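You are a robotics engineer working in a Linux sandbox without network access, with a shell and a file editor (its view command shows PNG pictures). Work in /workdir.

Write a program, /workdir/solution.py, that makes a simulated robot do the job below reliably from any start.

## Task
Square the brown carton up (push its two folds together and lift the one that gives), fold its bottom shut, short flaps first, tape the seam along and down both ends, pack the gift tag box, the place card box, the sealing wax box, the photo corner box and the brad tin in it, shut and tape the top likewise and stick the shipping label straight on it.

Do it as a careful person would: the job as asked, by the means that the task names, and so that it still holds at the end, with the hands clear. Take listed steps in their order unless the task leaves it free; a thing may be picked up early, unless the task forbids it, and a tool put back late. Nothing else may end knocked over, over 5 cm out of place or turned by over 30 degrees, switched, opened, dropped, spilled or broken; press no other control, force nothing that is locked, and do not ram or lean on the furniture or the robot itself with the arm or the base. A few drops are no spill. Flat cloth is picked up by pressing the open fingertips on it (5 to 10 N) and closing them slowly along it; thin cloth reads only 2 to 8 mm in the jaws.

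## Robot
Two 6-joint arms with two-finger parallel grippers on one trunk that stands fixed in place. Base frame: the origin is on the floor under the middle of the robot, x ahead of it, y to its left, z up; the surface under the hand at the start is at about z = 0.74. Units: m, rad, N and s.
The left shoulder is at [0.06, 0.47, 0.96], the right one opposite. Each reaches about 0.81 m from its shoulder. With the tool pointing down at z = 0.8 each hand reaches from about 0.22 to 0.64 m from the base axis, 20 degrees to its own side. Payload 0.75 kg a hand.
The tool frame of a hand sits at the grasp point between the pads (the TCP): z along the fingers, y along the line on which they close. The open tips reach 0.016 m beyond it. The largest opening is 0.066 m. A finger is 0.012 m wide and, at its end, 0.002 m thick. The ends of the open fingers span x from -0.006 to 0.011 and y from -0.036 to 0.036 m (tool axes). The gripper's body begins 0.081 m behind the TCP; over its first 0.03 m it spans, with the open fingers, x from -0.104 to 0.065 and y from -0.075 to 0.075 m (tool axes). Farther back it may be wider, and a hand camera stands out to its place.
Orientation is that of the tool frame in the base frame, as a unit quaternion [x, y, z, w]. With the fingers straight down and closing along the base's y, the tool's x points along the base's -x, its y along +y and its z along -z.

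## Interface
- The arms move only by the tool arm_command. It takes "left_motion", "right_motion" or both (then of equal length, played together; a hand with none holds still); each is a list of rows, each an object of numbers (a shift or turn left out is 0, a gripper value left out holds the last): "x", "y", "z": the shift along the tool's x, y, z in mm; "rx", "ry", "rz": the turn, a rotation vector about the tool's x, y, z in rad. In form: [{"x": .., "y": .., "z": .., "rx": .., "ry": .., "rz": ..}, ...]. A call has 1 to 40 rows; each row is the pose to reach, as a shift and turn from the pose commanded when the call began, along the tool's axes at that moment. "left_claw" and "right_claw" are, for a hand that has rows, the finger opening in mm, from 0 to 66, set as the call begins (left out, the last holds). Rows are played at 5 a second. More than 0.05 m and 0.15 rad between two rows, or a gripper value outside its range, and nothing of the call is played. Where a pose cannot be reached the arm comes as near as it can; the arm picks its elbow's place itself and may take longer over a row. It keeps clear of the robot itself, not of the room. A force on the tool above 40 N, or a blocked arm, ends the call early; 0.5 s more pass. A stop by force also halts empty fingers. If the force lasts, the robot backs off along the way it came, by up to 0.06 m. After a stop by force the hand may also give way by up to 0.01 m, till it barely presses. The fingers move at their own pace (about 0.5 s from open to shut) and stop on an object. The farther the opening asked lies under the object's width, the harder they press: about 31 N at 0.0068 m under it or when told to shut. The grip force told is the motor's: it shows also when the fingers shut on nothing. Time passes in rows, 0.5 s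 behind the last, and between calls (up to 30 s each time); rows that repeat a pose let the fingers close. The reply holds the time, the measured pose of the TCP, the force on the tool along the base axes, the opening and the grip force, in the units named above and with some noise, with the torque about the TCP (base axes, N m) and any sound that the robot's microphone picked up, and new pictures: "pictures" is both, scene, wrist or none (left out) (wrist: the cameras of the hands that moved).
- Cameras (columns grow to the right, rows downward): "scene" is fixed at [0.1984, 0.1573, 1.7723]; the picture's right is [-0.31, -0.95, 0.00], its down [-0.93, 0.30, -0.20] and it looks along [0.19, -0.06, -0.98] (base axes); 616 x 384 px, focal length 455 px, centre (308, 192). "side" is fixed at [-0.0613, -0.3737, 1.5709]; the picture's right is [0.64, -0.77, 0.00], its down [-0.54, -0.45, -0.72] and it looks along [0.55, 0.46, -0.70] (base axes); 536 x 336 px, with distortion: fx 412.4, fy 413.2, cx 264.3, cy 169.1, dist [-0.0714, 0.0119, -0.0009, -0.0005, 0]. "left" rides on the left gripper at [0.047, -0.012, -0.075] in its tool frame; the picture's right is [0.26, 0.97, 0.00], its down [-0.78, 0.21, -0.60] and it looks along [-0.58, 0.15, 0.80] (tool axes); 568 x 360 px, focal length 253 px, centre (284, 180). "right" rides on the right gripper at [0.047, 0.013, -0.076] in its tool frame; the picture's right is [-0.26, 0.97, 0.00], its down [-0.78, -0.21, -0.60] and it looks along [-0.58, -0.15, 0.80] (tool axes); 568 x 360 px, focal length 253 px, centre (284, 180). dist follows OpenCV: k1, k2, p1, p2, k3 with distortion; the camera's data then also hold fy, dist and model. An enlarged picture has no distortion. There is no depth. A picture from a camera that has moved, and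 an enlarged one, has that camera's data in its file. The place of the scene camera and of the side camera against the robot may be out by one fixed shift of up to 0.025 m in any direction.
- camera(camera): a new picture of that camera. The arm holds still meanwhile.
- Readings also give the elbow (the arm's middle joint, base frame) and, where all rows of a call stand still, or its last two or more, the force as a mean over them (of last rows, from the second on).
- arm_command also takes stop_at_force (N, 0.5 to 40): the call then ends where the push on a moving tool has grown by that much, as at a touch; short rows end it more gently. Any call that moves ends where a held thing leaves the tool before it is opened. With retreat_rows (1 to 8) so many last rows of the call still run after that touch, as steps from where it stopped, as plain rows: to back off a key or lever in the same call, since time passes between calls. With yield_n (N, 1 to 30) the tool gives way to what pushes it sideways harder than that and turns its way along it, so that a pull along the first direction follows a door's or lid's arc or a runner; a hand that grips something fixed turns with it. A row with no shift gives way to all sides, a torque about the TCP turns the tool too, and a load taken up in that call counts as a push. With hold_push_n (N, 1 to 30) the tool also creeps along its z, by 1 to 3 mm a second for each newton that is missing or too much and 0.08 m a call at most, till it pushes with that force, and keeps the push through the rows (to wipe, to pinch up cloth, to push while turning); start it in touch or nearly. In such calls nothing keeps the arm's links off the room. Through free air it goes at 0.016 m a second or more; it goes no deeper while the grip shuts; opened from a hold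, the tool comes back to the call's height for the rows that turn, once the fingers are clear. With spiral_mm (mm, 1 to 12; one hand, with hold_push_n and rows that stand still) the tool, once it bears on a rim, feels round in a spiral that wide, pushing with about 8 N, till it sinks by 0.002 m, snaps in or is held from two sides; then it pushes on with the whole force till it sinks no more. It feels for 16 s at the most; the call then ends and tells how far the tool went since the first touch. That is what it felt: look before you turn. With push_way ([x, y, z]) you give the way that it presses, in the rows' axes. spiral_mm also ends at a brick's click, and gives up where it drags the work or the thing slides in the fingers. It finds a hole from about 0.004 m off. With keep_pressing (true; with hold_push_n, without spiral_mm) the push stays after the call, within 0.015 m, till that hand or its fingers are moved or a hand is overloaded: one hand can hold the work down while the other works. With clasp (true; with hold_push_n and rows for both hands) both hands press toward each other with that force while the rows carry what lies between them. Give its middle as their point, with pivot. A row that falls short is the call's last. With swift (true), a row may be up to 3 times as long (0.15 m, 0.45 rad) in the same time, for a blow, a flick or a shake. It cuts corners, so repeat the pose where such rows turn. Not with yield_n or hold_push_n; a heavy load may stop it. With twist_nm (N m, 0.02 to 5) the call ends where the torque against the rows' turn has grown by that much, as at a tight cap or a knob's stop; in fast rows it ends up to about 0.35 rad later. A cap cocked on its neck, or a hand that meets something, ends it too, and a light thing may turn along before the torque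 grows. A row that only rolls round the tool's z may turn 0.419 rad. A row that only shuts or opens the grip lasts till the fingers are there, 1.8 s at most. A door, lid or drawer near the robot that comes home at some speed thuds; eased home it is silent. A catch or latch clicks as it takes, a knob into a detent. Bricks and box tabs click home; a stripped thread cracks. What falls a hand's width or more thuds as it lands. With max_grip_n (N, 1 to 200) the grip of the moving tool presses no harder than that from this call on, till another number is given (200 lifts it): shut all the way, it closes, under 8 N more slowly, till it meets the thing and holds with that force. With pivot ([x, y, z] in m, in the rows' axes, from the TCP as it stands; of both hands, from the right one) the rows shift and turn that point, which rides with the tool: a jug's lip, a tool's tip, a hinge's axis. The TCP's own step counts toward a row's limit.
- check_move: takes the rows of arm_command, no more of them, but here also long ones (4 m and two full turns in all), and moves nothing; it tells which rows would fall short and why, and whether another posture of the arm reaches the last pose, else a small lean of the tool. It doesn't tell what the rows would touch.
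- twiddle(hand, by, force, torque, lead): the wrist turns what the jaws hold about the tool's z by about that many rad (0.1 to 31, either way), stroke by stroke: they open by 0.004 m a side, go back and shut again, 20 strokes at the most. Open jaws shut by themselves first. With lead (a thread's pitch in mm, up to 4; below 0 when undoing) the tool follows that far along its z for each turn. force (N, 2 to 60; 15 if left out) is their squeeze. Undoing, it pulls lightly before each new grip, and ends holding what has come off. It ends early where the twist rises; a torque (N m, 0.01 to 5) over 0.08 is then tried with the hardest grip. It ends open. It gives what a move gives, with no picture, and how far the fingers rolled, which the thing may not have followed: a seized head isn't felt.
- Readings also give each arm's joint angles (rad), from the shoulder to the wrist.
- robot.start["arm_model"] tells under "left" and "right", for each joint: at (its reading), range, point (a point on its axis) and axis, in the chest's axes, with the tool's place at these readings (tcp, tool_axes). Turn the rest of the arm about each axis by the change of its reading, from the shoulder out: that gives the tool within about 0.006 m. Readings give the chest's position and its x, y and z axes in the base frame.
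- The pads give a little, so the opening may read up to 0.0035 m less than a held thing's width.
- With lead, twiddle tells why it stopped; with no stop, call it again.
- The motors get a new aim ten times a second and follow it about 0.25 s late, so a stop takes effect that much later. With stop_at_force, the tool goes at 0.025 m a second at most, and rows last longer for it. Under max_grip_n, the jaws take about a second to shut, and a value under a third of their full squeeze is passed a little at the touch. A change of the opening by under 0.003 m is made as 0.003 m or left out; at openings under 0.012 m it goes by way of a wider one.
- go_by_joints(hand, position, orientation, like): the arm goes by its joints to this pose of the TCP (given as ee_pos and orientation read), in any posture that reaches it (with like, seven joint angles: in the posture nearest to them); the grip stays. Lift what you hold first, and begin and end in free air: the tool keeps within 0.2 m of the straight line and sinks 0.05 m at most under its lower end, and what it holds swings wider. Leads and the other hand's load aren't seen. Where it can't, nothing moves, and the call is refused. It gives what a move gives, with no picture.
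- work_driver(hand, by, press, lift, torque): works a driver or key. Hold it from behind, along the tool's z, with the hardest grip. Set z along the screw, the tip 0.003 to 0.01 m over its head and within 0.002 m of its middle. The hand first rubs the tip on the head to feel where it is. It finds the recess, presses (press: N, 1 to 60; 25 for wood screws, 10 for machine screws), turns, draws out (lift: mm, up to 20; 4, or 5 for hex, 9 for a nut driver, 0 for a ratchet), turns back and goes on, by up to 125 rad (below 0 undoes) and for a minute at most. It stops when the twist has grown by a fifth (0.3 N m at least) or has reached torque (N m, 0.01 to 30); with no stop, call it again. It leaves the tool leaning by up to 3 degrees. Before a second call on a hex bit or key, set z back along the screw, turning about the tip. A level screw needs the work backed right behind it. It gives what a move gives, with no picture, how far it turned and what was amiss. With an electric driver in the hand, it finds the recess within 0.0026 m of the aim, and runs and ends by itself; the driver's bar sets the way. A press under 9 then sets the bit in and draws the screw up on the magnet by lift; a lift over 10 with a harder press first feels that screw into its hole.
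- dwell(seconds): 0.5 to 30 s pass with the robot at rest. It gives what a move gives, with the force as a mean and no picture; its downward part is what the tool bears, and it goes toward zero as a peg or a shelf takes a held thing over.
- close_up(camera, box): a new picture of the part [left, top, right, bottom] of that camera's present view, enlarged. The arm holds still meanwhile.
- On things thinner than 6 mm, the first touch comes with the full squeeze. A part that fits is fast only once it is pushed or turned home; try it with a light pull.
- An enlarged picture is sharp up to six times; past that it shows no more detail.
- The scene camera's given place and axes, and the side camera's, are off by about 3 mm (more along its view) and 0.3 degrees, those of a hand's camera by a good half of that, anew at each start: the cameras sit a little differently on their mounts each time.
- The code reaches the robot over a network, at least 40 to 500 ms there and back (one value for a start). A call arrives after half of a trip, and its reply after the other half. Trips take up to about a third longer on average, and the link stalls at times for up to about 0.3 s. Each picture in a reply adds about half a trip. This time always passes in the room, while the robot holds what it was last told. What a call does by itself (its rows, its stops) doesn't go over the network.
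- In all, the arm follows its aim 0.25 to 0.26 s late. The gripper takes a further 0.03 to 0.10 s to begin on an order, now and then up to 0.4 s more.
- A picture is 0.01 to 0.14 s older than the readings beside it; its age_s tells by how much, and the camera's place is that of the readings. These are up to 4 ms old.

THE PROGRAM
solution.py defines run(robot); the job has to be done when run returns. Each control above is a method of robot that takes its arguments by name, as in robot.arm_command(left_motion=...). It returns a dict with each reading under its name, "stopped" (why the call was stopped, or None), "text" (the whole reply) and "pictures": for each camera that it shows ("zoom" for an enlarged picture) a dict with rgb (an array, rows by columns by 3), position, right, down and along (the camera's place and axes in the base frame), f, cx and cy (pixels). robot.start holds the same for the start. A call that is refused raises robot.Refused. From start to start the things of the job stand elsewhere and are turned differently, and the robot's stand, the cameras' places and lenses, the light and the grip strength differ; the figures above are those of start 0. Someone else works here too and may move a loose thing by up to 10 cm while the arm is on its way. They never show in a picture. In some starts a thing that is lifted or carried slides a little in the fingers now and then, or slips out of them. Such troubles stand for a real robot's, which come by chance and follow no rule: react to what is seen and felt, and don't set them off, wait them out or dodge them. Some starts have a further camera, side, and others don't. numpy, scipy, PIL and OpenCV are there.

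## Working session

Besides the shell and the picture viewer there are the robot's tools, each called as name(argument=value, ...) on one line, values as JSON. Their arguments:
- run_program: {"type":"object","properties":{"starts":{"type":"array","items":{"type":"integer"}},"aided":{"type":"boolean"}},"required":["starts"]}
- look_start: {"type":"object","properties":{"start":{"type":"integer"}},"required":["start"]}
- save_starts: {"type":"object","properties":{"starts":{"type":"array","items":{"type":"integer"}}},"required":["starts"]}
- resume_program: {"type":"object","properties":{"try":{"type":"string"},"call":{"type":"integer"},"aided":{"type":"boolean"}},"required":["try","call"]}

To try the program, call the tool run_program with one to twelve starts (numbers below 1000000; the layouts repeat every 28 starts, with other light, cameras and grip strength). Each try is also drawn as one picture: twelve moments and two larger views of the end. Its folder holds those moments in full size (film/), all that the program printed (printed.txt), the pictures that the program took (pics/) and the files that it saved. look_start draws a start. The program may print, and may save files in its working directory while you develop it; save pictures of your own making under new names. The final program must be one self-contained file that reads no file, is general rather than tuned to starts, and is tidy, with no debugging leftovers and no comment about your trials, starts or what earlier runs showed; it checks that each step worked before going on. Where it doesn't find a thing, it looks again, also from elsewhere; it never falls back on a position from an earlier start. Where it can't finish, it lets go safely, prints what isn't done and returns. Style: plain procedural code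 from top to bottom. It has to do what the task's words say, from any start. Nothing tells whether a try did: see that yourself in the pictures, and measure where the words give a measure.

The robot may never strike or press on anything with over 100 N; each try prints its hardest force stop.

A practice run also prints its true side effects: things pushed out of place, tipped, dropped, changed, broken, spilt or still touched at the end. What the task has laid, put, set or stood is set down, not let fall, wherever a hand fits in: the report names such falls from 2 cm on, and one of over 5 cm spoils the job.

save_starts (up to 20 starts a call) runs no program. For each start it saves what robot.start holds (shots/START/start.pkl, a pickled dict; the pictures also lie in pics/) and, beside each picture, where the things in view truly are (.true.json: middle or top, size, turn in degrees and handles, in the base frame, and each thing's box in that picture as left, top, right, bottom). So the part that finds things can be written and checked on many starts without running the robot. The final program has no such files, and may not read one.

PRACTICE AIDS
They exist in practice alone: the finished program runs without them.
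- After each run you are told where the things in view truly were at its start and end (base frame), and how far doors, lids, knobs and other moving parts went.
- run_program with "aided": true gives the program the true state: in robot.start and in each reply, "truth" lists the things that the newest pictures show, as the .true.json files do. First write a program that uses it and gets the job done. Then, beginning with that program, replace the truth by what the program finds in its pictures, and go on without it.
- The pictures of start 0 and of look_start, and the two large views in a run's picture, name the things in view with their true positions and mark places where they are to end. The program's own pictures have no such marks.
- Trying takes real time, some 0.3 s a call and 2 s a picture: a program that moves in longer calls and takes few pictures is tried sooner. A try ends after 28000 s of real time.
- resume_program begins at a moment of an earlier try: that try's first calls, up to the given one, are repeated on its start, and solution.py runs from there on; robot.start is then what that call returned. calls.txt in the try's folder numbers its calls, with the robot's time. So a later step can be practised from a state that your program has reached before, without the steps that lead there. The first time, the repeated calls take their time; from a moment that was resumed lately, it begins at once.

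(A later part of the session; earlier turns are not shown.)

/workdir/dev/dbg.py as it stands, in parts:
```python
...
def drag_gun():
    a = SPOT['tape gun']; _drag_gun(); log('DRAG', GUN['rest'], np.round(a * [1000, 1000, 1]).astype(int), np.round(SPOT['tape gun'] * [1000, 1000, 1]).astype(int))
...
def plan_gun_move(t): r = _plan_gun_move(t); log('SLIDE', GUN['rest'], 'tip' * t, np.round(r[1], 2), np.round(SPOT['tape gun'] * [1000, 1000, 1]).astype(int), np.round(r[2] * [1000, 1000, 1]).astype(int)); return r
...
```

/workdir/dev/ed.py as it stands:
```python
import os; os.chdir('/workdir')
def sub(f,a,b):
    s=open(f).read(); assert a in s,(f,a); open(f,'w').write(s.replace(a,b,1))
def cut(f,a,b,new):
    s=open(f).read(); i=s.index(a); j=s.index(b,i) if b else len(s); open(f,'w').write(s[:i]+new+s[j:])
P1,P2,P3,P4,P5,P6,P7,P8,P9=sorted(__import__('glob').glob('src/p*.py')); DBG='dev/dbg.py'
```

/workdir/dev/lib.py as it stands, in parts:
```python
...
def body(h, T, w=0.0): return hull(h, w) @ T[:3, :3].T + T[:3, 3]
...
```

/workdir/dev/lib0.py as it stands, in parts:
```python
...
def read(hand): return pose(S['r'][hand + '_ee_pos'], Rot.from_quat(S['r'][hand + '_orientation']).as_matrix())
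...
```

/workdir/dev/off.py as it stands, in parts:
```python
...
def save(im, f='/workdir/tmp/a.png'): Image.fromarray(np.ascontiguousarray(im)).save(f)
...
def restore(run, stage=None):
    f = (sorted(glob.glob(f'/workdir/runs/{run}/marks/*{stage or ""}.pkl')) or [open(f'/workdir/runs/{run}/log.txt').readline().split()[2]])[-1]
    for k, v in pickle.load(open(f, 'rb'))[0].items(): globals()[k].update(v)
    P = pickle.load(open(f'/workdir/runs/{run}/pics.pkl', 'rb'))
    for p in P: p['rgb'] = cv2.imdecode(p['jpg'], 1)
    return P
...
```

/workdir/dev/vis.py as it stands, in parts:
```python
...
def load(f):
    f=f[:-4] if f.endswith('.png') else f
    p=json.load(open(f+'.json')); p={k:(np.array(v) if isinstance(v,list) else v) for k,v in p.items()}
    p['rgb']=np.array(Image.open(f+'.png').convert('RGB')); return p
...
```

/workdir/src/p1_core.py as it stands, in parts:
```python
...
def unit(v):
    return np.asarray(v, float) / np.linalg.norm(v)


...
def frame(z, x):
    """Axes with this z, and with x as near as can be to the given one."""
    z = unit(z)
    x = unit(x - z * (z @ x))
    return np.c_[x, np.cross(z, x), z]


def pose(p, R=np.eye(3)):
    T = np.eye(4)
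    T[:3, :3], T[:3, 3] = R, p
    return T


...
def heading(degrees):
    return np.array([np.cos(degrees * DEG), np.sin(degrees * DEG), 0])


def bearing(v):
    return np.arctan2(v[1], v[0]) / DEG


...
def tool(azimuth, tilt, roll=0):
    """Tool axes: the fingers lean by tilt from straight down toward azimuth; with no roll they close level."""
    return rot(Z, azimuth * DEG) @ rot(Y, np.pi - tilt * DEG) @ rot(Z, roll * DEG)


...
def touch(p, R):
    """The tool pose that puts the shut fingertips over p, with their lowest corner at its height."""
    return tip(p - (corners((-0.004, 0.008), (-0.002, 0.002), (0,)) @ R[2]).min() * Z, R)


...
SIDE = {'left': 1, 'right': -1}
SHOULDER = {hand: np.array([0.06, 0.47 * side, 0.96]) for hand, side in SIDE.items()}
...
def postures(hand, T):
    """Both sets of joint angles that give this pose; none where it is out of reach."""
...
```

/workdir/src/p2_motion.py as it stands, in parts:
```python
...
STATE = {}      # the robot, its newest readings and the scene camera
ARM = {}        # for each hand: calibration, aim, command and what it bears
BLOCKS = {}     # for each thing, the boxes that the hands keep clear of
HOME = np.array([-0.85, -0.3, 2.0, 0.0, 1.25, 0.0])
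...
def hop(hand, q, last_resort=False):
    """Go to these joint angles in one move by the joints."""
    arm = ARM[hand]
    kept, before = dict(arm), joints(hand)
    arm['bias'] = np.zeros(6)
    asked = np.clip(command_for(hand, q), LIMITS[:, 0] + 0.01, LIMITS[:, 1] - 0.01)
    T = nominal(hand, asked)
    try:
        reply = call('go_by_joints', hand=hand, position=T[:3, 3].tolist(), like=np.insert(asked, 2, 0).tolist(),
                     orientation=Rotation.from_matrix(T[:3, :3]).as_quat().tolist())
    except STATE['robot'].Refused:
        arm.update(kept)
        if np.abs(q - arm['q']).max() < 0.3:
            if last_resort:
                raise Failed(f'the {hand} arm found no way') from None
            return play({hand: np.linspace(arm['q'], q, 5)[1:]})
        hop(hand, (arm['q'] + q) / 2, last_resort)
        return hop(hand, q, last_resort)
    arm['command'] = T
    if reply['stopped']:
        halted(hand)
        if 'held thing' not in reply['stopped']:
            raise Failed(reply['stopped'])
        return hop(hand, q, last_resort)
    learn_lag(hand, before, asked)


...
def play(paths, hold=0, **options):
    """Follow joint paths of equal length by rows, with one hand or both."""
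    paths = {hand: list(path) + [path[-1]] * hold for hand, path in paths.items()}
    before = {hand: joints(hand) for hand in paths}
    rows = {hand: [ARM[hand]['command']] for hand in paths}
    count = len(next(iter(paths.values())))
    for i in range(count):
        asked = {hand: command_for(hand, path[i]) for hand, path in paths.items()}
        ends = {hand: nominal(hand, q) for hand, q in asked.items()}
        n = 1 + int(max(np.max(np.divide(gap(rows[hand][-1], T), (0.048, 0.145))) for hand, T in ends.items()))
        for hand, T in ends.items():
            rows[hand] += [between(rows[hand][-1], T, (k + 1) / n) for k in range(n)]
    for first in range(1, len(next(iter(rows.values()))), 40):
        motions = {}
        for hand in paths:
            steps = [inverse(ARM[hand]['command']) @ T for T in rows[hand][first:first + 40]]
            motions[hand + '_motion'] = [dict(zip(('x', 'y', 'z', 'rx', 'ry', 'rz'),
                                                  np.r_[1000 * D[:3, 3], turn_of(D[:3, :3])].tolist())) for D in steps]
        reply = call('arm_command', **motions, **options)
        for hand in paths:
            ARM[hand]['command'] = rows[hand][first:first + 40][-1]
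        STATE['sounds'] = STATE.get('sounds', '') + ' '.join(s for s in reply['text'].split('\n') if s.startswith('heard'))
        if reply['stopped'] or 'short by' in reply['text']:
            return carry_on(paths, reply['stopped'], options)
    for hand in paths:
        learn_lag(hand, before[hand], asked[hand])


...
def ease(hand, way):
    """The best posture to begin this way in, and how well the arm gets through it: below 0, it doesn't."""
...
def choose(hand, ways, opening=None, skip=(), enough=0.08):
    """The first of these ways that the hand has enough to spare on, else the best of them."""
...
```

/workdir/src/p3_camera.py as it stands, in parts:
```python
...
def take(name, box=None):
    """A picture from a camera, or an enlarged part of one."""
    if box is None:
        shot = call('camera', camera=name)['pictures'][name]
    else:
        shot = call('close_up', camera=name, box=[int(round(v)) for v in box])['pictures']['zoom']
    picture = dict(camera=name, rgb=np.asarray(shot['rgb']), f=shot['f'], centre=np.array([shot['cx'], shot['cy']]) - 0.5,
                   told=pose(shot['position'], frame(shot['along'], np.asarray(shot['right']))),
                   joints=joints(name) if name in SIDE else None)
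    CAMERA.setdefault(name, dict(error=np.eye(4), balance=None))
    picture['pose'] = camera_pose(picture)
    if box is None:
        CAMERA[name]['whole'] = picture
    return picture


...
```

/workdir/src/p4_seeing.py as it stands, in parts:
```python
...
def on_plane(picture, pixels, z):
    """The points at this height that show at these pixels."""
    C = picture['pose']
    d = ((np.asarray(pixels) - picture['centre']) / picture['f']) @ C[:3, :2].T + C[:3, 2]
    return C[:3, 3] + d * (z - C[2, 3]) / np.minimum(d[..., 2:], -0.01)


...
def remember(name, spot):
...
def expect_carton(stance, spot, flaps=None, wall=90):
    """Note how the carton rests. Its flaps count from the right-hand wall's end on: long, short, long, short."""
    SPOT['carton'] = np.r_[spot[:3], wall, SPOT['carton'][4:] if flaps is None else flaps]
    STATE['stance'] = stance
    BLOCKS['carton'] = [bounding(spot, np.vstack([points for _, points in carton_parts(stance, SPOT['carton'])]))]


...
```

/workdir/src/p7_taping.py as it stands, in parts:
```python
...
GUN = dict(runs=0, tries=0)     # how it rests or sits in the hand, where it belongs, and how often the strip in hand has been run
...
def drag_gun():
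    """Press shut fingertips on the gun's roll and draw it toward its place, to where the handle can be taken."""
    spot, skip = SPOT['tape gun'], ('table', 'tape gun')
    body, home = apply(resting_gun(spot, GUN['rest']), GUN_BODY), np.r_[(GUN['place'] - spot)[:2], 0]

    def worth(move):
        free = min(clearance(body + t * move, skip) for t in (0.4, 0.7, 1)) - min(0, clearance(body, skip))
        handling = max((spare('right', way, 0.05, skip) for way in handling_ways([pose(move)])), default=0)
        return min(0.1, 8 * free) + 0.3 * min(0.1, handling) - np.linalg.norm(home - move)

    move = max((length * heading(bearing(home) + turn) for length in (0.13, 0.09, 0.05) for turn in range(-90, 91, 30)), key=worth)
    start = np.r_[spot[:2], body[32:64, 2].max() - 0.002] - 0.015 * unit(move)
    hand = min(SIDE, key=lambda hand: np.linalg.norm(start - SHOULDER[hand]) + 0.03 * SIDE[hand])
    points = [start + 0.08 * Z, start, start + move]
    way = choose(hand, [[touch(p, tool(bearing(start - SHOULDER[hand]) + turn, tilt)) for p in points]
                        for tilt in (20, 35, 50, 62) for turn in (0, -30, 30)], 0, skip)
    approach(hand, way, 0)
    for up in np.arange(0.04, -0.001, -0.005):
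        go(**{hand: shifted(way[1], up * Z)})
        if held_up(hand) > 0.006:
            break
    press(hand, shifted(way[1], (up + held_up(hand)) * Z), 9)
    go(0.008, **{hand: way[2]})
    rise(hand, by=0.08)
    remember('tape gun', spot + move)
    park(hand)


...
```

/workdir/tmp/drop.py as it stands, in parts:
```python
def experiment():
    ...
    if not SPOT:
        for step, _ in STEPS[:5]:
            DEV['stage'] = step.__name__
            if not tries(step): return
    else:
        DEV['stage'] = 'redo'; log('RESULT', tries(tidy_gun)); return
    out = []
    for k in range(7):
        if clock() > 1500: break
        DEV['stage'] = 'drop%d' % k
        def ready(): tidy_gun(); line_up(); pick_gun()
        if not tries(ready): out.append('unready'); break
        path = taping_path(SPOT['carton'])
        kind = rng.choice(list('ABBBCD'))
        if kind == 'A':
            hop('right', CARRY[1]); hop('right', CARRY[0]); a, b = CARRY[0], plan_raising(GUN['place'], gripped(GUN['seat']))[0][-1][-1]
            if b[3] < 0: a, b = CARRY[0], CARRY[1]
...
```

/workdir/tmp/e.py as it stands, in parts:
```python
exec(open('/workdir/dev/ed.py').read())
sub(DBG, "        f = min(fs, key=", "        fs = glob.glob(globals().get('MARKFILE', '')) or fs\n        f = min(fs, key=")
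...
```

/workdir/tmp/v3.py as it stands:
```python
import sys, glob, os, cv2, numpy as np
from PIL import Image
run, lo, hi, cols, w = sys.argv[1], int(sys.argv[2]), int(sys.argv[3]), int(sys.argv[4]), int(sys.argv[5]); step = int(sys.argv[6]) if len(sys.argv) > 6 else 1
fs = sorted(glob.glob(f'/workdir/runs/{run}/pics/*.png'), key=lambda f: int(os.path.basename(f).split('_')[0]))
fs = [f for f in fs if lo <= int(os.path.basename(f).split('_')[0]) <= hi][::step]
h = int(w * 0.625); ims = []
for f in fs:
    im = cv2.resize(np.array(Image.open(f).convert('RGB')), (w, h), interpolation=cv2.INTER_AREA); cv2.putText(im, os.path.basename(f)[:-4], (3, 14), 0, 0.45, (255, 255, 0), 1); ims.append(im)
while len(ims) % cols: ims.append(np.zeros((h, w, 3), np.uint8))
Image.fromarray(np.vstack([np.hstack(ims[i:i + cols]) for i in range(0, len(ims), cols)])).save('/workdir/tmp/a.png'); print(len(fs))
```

View /workdir/tmp/a.png

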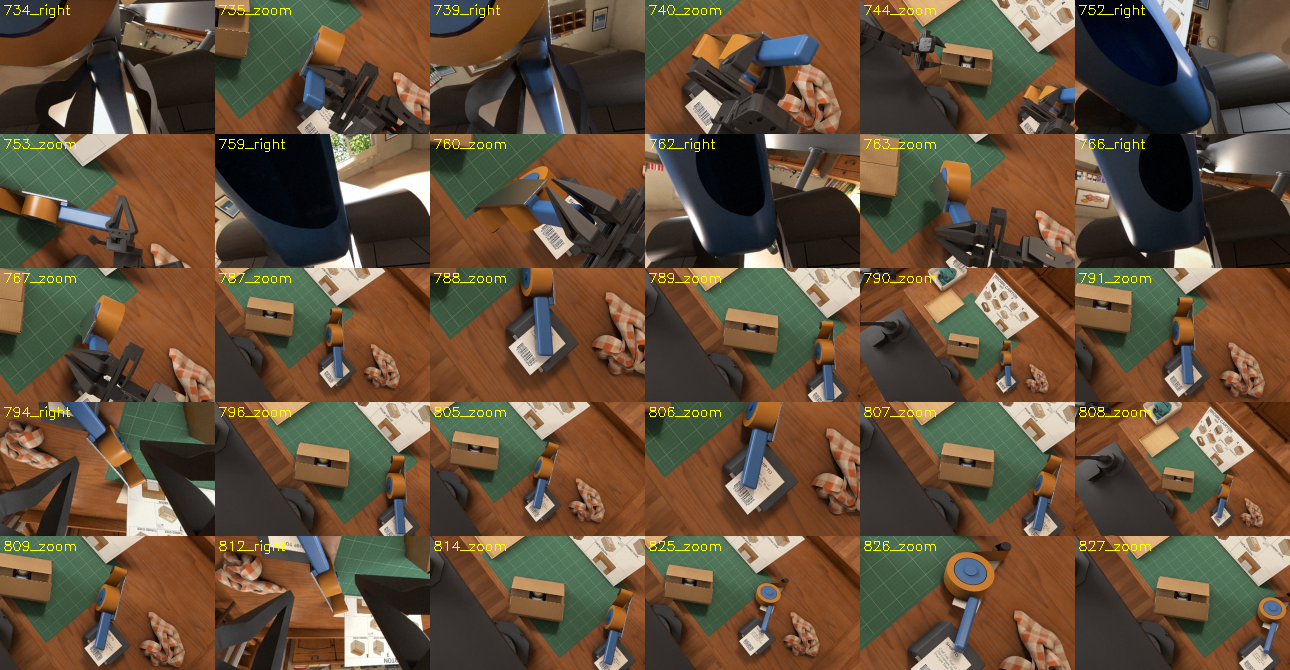

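```bash
cd /workdir && python3 tmp/v3.py 180_start176 825 960 6 215; awk '$2>1130' runs/180_start176/calls.txt | tr '\n' ';' | sed 's/arm_command/A/g;s/go_by_joints/J/g;s/ s / /g;s/close_up/Z/g;s/camera/C/g;s/\.[0-9] / /g' | cut -c1-2500
```

```text
34
757 1130 A;758 1137 A;759 1137 J;760 1138 J;761 1139 A;762 1142 A;763 1144 J;764 1144 Z;765 1144 Z;766 1144 Z;767 1151 J;768 1152 A;769 1153 A;770 1154 A;771 1155 A;772 1155 A;773 1156 A;774 1157 A;775 1158 A;776 1159 A;777 1160 A;778 1163 A;779 1164 A;780 1167 J;781 1167 Z;782 1167 Z;783 1167 Z;784 1174 J;785 1175 A;786 1176 A;787 1177 A;788 1178 A;789 1178 A;790 1179 A;791 1180 A;792 1181 A;793 1181 A;794 1182 A;795 1183 A;796 1184 A;797 1185 A;798 1189 A;799 1191 A;800 1193 J;801 1193 Z;802 1193 Z;803 1193 Z;804 1197 J;805 1199 J;806 1201 A;807 1201 C;808 1202 A;809 1204 A;810 1209 A;811 1210 A;812 1210 C;813 1210 Z;814 1212 J;815 1214 J;816 1216 J;817 1216 C;818 1216 Z;819 1218 J;820 1220 J;821 1221 A;822 1221 Z;823 1222 A;824 1224 A;825 1225 A;826 1226 A;827 1228 J;828 1230 J;829 1231 A;830 1232 J;831 1234 A;832 1235 A;833 1237 J;834 1239 J;835 1241 A;836 1244 J;837 1244 Z;838 1244 Z;839 1244 Z;840 1244 Z;841 1248 Z;842 1254 J;843 1255 A;844 1255 C;845 1261 J;846 1262 Z;847 1267 J;848 1268 J;849 1270 J;850 1271 A;851 1271 Z;852 1272 A;853 1273 A;854 1280 A;855 1280 Z;856 1280 Z;857 1283 J;858 1285 J;859 1287 J;860 1287 Z;861 1287 Z;862 1287 Z;863 1292 J;864 1294 A;865 1295 A;866 1295 A;867 1296 A;868 1297 A;869 1297 A;870 1298 A;871 1299 A;872 1300 A;873 1301 A;874 1304 J;875 1304 Z;876 1304 Z;877 1304 Z;878 1309 J;879 1310 A;880 1311 A;881 1312 A;882 1313 A;883 1314 A;884 1315 A;885 1315 A;886 1316 A;887 1317 A;888 1319 A;889 1321 J;890 1321 Z;891 1322 Z;892 1322 Z;893 1327 J;894 1328 A;895 1329 A;896 1329 A;897 1330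 A;898 1331 A;899 1332 A;900 1333 A;901 1333 A;902 1334 A;903 1336 A;904 1338 J;905 1339 J;
```

View /workdir/tmp/a.png

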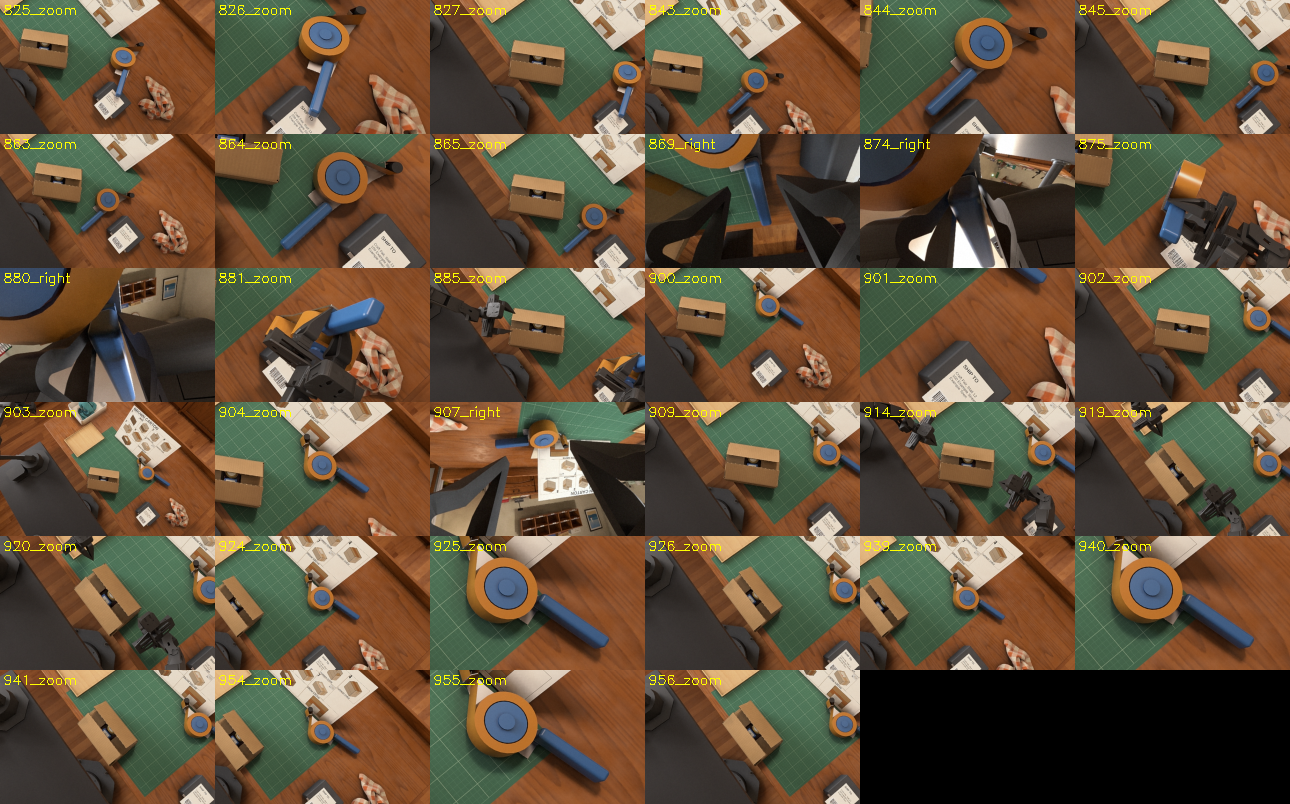

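```bash
cd /workdir && cat dev/off.py; cat runs/180_start176/pics/955_zoom.json | head -c 900; ls runs/17[3]_start1*/marks | head -20
```

```text
import sys, pickle, glob, time
from PIL import Image
for _f in sorted(glob.glob('/workdir/src/p*.py')): exec(compile(open(_f).read(), _f, 'exec'))
np.set_printoptions(precision=4, suppress=True, linewidth=200)
for h in SIDE: ARM[h] = dict(offset=np.zeros(6), q=HOME.copy(), way=np.zeros(6), bias=np.zeros(6), lag=LAG.copy(), seen=[], load=NO_FORCE, push=NO_FORCE, held=np.zeros((0, 3)), opening=0.066)
DBG = False
def conv(name, shot, q=None):
    p = dict(camera=name, rgb=shot['rgb'], f=shot['f'], centre=np.array([shot['cx'], shot['cy']]) - 0.5, told=pose(shot['position'], frame(shot['along'], np.asarray(shot['right']))), joints=q)
    CAMERA.setdefault(name, dict(error=np.eye(4), balance=None)); p['pose'] = camera_pose(p); return p
def save(im, f='/workdir/tmp/a.png'): Image.fromarray(np.ascontiguousarray(im)).save(f)
def tile(ims, cols, w=380):
    ims = [cv2.resize(i, (w, int(w * 0.625)), interpolation=cv2.INTER_AREA) for i in ims]; ims += [ims[0] * 0] * (-len(ims) % cols)
    return np.vstack([np.hstack(ims[k:k + cols]) for k in range(0, len(ims), cols)])
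def calib(run, views=None, verbose=True):
    CAMERA.clear()
    for h in SIDE: ARM[h]['offset'] = np.zeros(6); MOUNT[h] = np.eye(4)
    d = pickle.load(open(run + '/data.pkl', 'rb')); t = time.time()
    P = {k: conv('scene', d[k]) for k in ('scene', 'mat', 'gun', 'tray')}; CAMERA['scene']['whole'] = P['scene']
    V = [conv(h, s, q) for i, (h, q, s) in enumerate(d['views']) if views is None or i % 6 in views]
    balance_on_mat([P['mat']])
    for h in SIDE: balance_on_mat([v for v in V if v['camera'] == h])
    mat = find_mat(P['scene'])
    for v in V + [P['mat']]: v['marks'] = grid_marks(v)
    R = {h: calibrate_arm(h, [v for v in V if v['camera'] == h], mat) for h in SIDE}
    grid = join_arms({h: R[h][0] for h in SIDE}); s = calibrate_scene(P['mat'], V, mat, grid)
    for p in P.values(): p['pose'] = camera_pose(p)
    if verbose:
        print(run[5:], 'L', np.round(ARM['left']['offset'] / DEG, 1), 'R', np.round(ARM['right']['offset'] / DEG, 1), 'grid', np.round(grid % 0.05 * 1000, 1), 'apart', np.round(wrap(R['left'][0] - R['right'][0], .05) * 1000), 'scene', np.round((P['mat']['pose'] - P['mat']['told'])[:3, 3] * 1000), round(s, 2), 'good', [int(R[h][1]) for h in SIDE], 't%.0f' % (time.time() - t))
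    return d, P, V, grid
def rect(p, z, x0, x1, y0, y1, res=0.0005, grid=0.02):
    xs = np.arange(x1, x0, -res); ys = np.arange(y1, y0, -res)
    u = project(p, corners(xs, ys, (z,))).reshape(len(xs), len(ys), 2).astype(np.float32)
    im = cv2.remap(p['rgb'], u[..., 0], u[..., 1], cv2.INTER_CUBIC)
    for x in np.arange(np.ceil(x0 / grid) * grid, x1, grid) if grid else []:
        r = int(round((x1 - x) / res)); im[r:r + 1, ::5] = (255, 255, 0); cv2.putText(im, f'{x:.2f}', (0, r), 0, 0.35, (255, 255, 0))
    for y in np.arange(np.ceil(y0 / grid) * grid, y1, grid) if grid else []:
        c = int(round((y1 - y) / res)); im[::5, c:c + 1] = (255, 255, 0); cv2.putText(im, f'{y:.2f}', (c, 10), 0, 0.3, (255, 255, 0))
    return im
def restore(run, stage=None):
    f = (sorted(glob.glob(f'/workdir/runs/{run}/marks/*{stage or ""}.pkl')) or [open(f'/workdir/runs/{run}/log.txt').readline().split()[2]])[-1]
    for k, v in pickle.load(open(f, 'rb'))[0].items(): globals()[k].update(v)
    P = pickle.load(open(f'/workdir/runs/{run}/pics.pkl', 'rb'))
    for p in P: p['rgb'] = cv2.imdecode(p['jpg'], 1)
    return P
def outline(p, parts, im=None, c=(255, 0, 255)):
    im = p['rgb'].copy() if im is None else im; L = paint(p, parts); im[cv2.dilate(L, np.ones((2, 2), np.uint8)) != cv2.erode(L, np.ones((2, 2), np.uint8))] = c; return im
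{"position": [0.2939, -0.049, 1.7839], "right": [0.7891, -0.6143, 0.0], "down": [-0.5918, -0.7602, -0.268], "along": [0.1646, 0.2115, -0.9634], "f": 1674.2, "cx": -389.8, "cy": 40.4, "age_s": 0.109}runs/173_start169/marks:
00068.7_look_round.pkl
00068.7_square_up.pkl
00132.2_stand_on_top.pkl
00170.6_fold_shut.pkl
00268.0_lay_strip.pkl
00400.3_turn_round.pkl
00467.6_lay_strip2.pkl
00599.0_stand_upright.pkl
00700.5_pack.pkl
00876.2_fold_shut2.pkl
00969.5_lay_strip3.pkl
01106.7_turn_round2.pkl
01191.8_lay_strip4.pkl
01321.9_stick_label.pkl
01456.3_end.pkl
01456.3_tidy_gun.pkl

runs/173_start170/marks:
00067.6_look_round.pkl
```

```bash
cd /workdir && cat > tmp/t1.py <<'EOF'
exec(open('/workdir/dev/off.py').read())
import json
P = restore('175_start120', 'drop0')
def pic(n):
    j = json.load(open(f'/workdir/runs/180_start176/pics/{n}.json'))
    return dict(camera='scene', rgb=np.array(Image.open(f'/workdir/runs/180_start176/pics/{n}.png').convert('RGB')), f=j['f'], centre=np.array([j['cx'], j['cy']]), pose=pose(j['position'], frame(j['along'], np.array(j['right']))))
p = pic('955_zoom'); print(p['rgb'].shape); h, w = p['rgb'].shape[:2]
roll_ = on_plane(p, np.array([78 / 215 * w, 52 / 134 * h]), 0.798); end = on_plane(p, np.array([172 / 215 * w, 104 / 134 * h]), 0.77)
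print(roll_, end, STATE['mat'], GUN['place'], BLOCKS['leaflet'][0])
spot = np.r_[roll_[:2], bearing(roll_ - end) - np.degrees(np.arctan2(0.027, 0.185))]; print(spot)
remember('tape gun', spot); GUN['rest'] = 'flat'; expect_carton('upright', (0.346, 0.105, 90), [45, 90, 45, 90])
for h in SIDE: ARM[h]['q'] = HOME.copy()
way, margins, end = plan_gun_move(False); print(margins, end, ease('right', way))
def approach(hand, way, *a):
    s, q = ease(hand, way); print(hand, s, q, [np.round(T[:3, 3], 3) for T in way], way[0][:3, 2]); 
    for T in way: print([np.round(x, 2) for x in postures(hand, T)])
    raise SystemExit
drag_gun()
EOF
python3 tmp/t1.py
```

```text
(384, 616, 3)
[ 0.7113 -0.1122  0.798 ] [ 0.7879 -0.2804  0.77  ] [0.5425 0.105 ] [ 0.5363 -0.1528  0.5   ] ((np.float64(0.8224999999999999), np.float64(0.10500000000000076), 0), 0.1, 0.22, 0.83)
[  0.7113  -0.1122 106.1748]
[np.float64(-0.9603748944125159), np.float64(-0.10883853104933472), np.float64(1.455780356959692)] [ 0.5363 -0.1528  0.5   ] (np.float64(-0.9603748944125159), None)
right -0.07427992281808823 [ 0.503   1.0556  0.6195 -0.0177  0.5877  0.0123] [array([ 0.715, -0.115,  0.892]), array([ 0.715, -0.115,  0.812]), array([ 0.589, -0.144,  0.812])] [ 0.6734  0.3653 -0.6428]
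[array([ 0.5 ,  1.06,  0.62, -0.02,  0.59,  0.01]), array([ 0.5 ,  1.06,  0.62,  3.12, -0.59, -3.13])]
[array([ 0.5 ,  1.17,  0.66, -0.02,  0.43,  0.02]), array([ 0.5 ,  1.17,  0.66,  3.12, -0.43, -3.13])]
[array([ 0.58,  0.72,  1.58, -2.14,  0.08,  2.19]), array([ 0.58,  0.72,  1.58,  1.  , -0.08, -0.95])]
```

```bash
cd /workdir && for f in runs/1{51,57,62,66,67,73}_start*/log.txt; do grep -H -E "left the hand|slid in the hand" $f | sed 's/runs.//;s/.log.txt//' | cut -c1-190; done; echo; for f in runs/1{51,57,62,66,67,73}_start*/log.txt; do echo -n "$(echo $f | sed 's/runs.//;s/.log.txt//;s/_start/:/') $(grep -m1 -E "^ *[0-9]+ grip" $f | awk '{print $4}'); "; done
```

```text
151_start101: 266 FAILED lay_strip lay_strip Failed the tape gun has slid in the hand ['lay_strip:2166', 'pick_gun:1924', 'check_grip:1837']
151_start101:1115 FAILED lay_strip4 lay_strip Failed the tape gun has slid in the hand ['lay_strip:2166', 'pick_gun:1924', 'check_grip:1837']
151_start105: 309 FAILED lay_strip lay_strip Failed the tape gun has slid in the hand ['lay_strip:2166', 'pick_gun:1924', 'check_grip:1837']
157_start106: 908 FAILED lay_strip3 lay_strip Failed the tape gun has left the hand ['lay_strip:2168', 'run_tape:2098', 'check_grip:1836', 'see_grip:2616', 'see_grip:1829']
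157_start107: 311 FAILED lay_strip lay_strip Failed the tape gun has left the hand ['lay_strip:2167', 'pick_gun:1925', 'check_grip:1836', 'see_grip:2616', 'see_grip:1829']
162_start120: 945 FAILED lay_strip3 lay_strip Failed the tape gun has slid in the hand ['lay_strip:2167', 'pick_gun:1925', 'check_grip:1838']
167_start167: 963 FAILED lay_strip3 lay_strip Failed the tape gun has left the hand ['lay_strip:2170', 'run_tape:2100', 'check_grip:1838', 'see_grip:2634', 'see_grip:1831']
167_start168:1085 FAILED lay_strip3 lay_strip Failed the tape gun has slid in the hand ['lay_strip:2169', 'pick_gun:1927', 'check_grip:1840']
173_start171: 300 FAILED lay_strip lay_strip Failed the tape gun has left the hand ['lay_strip:2196', 'pick_gun:1954', 'check_grip:1865', 'see_grip:2663', 'see_grip:1858']
173_start192: 996 FAILED lay_strip3 lay_strip Failed the tape gun has left the hand ['lay_strip:2198', 'put_gun_back:1973', 'see_grip:2663', 'see_grip:1858']

151:100 F33; 151:101 F33; 151:102 F24; 151:103 F28; 151:104 F33; 151:105 F31; 151:113 F29; 151:114 F33; 151:92 F33; 151:93 F25; 151:96 F33; 151:97 F31; 157:106 F33; 157:107 F33; 157:108 F28; 157:109 ; 157:110 F31; 157:111 F32; 157:112 F30; 157:115 F31; 157:116 F31; 157:117 F21; 157:118 F33; 157:119 F23; 162:120 F33; 162:121 F31; 162:122 F28; 162:123 F27; 162:124 F24; 162:125 F33; 162:126 F28; 162:127 F28; 162:128 F22; 162:129 F29; 162:130 F29; 162:139 F33; 166:131 F26; 166:132 F33; 166:133 F23; 166:134 F29; 166:135 F22; 166:136 F30; 166:137 F26; 166:138 F33; 166:140 F29; 166:141 F31; 166:142 F26; 166:143 F33; 167:146 F33; 167:147 F30; 167:150 F30; 167:154 F33; 167:155 F27; 167:156 F33; 167:159 F26; 167:164 F33; 167:165 F23; 167:166 F33; 167:167 F31; 167:168 F33; 173:169 F33; 173:170 F30; 173:171 F33; 173:172 F33; 173:173 F33; 173:174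 F33; 173:175 F33; 173:178 F20; 173:179 F24; 173:187 F33; 173:192 F23; 173:196 F33; # NOTES (dev)
```

```bash
cd /workdir && cat > tmp/v4.py <<'EOF'
import sys, glob, os, cv2, json, numpy as np
from PIL import Image
rows = []; w, h = 200, 125
for run in sorted(glob.glob(f'/workdir/runs/{sys.argv[1]}_start*')):
    if run[-3:] in sys.argv[2:]: continue
    fs = sorted(glob.glob(run + '/pics/*.png'), key=lambda f: int(os.path.basename(f).split('_')[0])); pick = []
    for k, f in enumerate(fs):
        if f.endswith('right.png') and k > 20:
            j = json.load(open(f[:-3] + 'json')); im = np.array(Image.open(f).convert('RGB')).astype(int)
            n = int(os.path.basename(f).split('_')[0]); m = int(os.path.basename(fs[k - 1]).split('_')[0]); m2 = int(os.path.basename(fs[k - 2]).split('_')[0])
            if j['along'][2] < -0.5 and m - m2 == 1 and j['position'][1] > -0.25 and j['position'][2] > 0.9 and (im[..., 2] > im[..., 0] + 25).mean() < 0.02: pick.append(f)
    ims = [cv2.resize(np.array(Image.open(f).convert('RGB')), (w, h), interpolation=cv2.INTER_AREA) for f in pick[-5:]]
    ims += [np.zeros((h, w, 3), np.uint8)] * (5 - len(ims)) + [cv2.resize(np.array(Image.open(fs[-3]).convert('RGB')), (w, h), interpolation=cv2.INTER_AREA)]
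    row = np.hstack(ims); cv2.putText(row, run[-3:], (3, 14), 0, 0.5, (255, 255, 0), 2); rows.append(row)
Image.fromarray(np.vstack(rows)).save('/workdir/tmp/a.png')
EOF
python3 tmp/v4.py 180 176; cat runs/180_start1*/printed.txt
```

```text
Stopped, as a joint of the right arm would come to its end. Not done: taping its top from one end, turning it round, taping its top from the other end, sticking the label on, putting the tape gun back.
```

View /workdir/tmp/a.png

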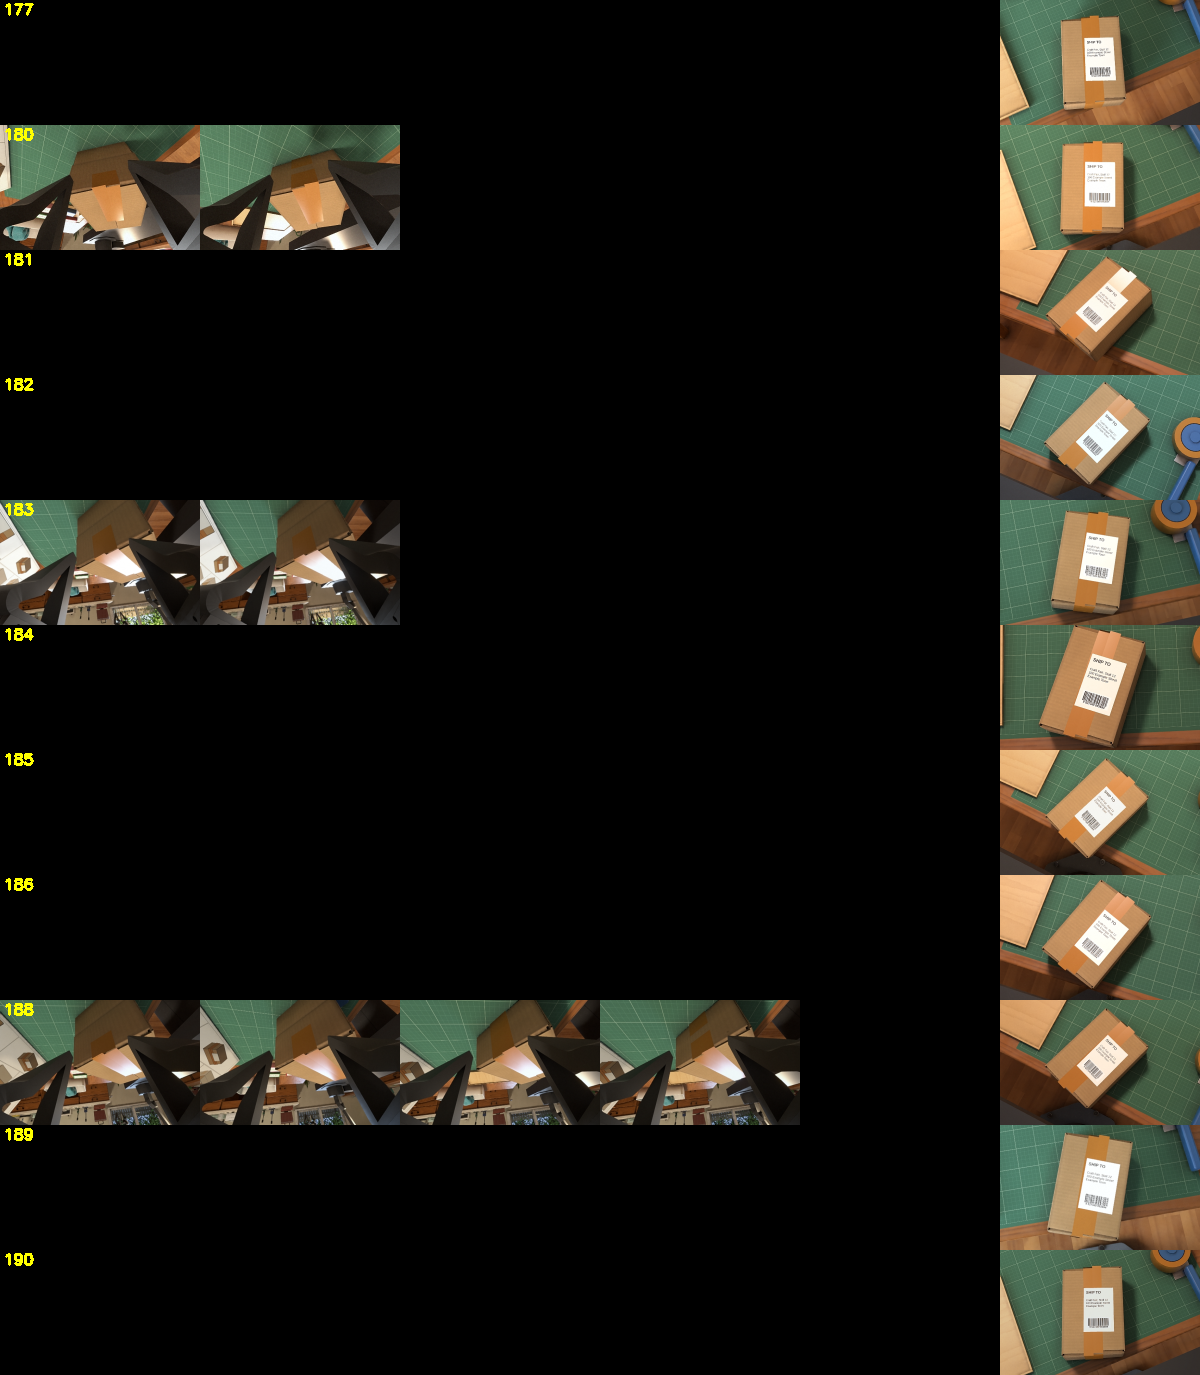

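```bash
cd /workdir && cat > tmp/e1.py <<'EOF'
exec(open('/workdir/dev/ed.py').read())
sub(P7, """    start = np.r_[spot[:2], body[32:64, 2].max() - 0.002] - 0.015 * unit(move)
    hand = min(SIDE, key=lambda hand: np.linalg.norm(start - SHOULDER[hand]) + 0.03 * SIDE[hand])
    points = [start + 0.08 * Z, start, start + move]
    way = choose(hand, [[touch(p, tool(bearing(start - SHOULDER[hand]) + turn, tilt)) for p in points]
                        for tilt in (20, 35, 50, 62) for turn in (0, -30, 30)], 0, skip)
""", """    top = np.r_[spot[:2], body[32:64, 2].max() - 0.002]
    hand = min(SIDE, key=lambda hand: np.linalg.norm(top - SHOULDER[hand]) + 0.03 * SIDE[hand])
    line, rim = bearing(top - SHOULDER[hand]), 0.015 if 'on its' in GUN['rest'] else 0.035
    way = choose(hand, [[touch(start + step, tool(line + turn, tilt)) for step in (0.08 * Z, 0, part * move)]
                        for start in (top - 0.015 * unit(move), top - rim * heading(line)) for part in (1, 0.5)
                        for tilt in (20, 35, 50, 62) for turn in (0, -30, 30, -15, 15)], 0, skip, 0.04)
""")
sub(P7, "    remember('tape gun', spot + move)\n", "    remember('tape gun', spot + (way[2] - way[1])[:3, 3])\n")
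EOF
python3 tmp/e1.py && sed -i 's/^def approach(hand, way, \*a):/t0 = time.time()\ndef approach(hand, way, *a):\n    print("t", time.time() - t0)/' tmp/t1.py && python3 tmp/t1.py && sed -i 's/^spot = np.r_\[roll_\[:2\]/spot = np.r_[roll_[:2] + [0.035, 0.01]/' tmp/t1.py && python3 tmp/t1.py
```

```text
(384, 616, 3)
[ 0.7113 -0.1122  0.798 ] [ 0.7879 -0.2804  0.77  ] [0.5425 0.105 ] [ 0.5363 -0.1528  0.5   ] ((np.float64(0.8224999999999999), np.float64(0.10500000000000076), 0), 0.1, 0.22, 0.83)
[  0.7113  -0.1122 106.1748]
[np.float64(-0.9603748944125159), np.float64(-0.10883853104933472), np.float64(1.455780356959692)] [ 0.5363 -0.1528  0.5   ] (np.float64(-0.9603748944125159), None)
t 0.33814120292663574
right 0.11480141427367045 [ 0.6547  0.9285  0.8714 -0.788   0.7534  1.1015] [array([ 0.668, -0.129,  0.892]), array([ 0.668, -0.129,  0.812]), array([ 0.542, -0.158,  0.812])] [ 0.7659 -0.0162 -0.6428]
[array([ 0.65,  0.93,  0.87, -0.79,  0.75,  1.1 ]), array([ 0.65,  0.93,  0.87,  2.35, -0.75, -2.04])]
[array([ 0.65,  1.05,  0.9 , -0.93,  0.65,  1.28]), array([ 0.65,  1.05,  0.9 ,  2.22, -0.65, -1.86])]
[array([ 0.77,  0.7 ,  1.65, -1.43,  0.59,  1.97]), array([ 0.77,  0.7 ,  1.65,  1.71, -0.59, -1.17])]
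(384, 616, 3)
[ 0.7113 -0.1122  0.798 ] [ 0.7879 -0.2804  0.77  ] [0.5425 0.105 ] [ 0.5363 -0.1528  0.5   ] ((np.float64(0.8224999999999999), np.float64(0.10500000000000076), 0), 0.1, 0.22, 0.83)
[  0.7463  -0.1022 106.1748]
[np.float64(-1.1772160398913647), np.float64(-0.04569296754086061), np.float64(1.4557803569596939)] [ 0.5363 -0.1528  0.5   ] (np.float64(-1.1772160398913647), None)
t 0.35612916946411133
right 0.041027989078900054 [ 0.5716  1.0095  0.7114 -0.466   0.6224  0.6057] [array([ 0.704, -0.121,  0.892]), array([ 0.704, -0.121,  0.812]), array([ 0.577, -0.152,  0.812])] [ 0.7458  0.1748 -0.6428]
[array([ 0.57,  1.01,  0.71, -0.47,  0.62,  0.61]), array([ 0.57,  1.01,  0.71,  2.68, -0.62, -2.54])]
[array([ 0.57,  1.13,  0.75, -0.59,  0.49,  0.75]), array([ 0.57,  1.13,  0.75,  2.55, -0.49, -2.39])]
[array([ 0.66,  0.72,  1.6 , -1.6 ,  0.33,  1.88]), array([ 0.66,  0.72,  1.6 ,  1.55, -0.33, -1.26])]
```

```bash
cd /workdir && sed -i 's/if clock() > 1500: break/if clock() > 1000: break/; s/ABBBCD/ABBCCD/' tmp/drop.py && (echo "SEED = 3"; cat tmp/drop.py) > tmp/extra.py && ./mk
```

```text
(no output)
```

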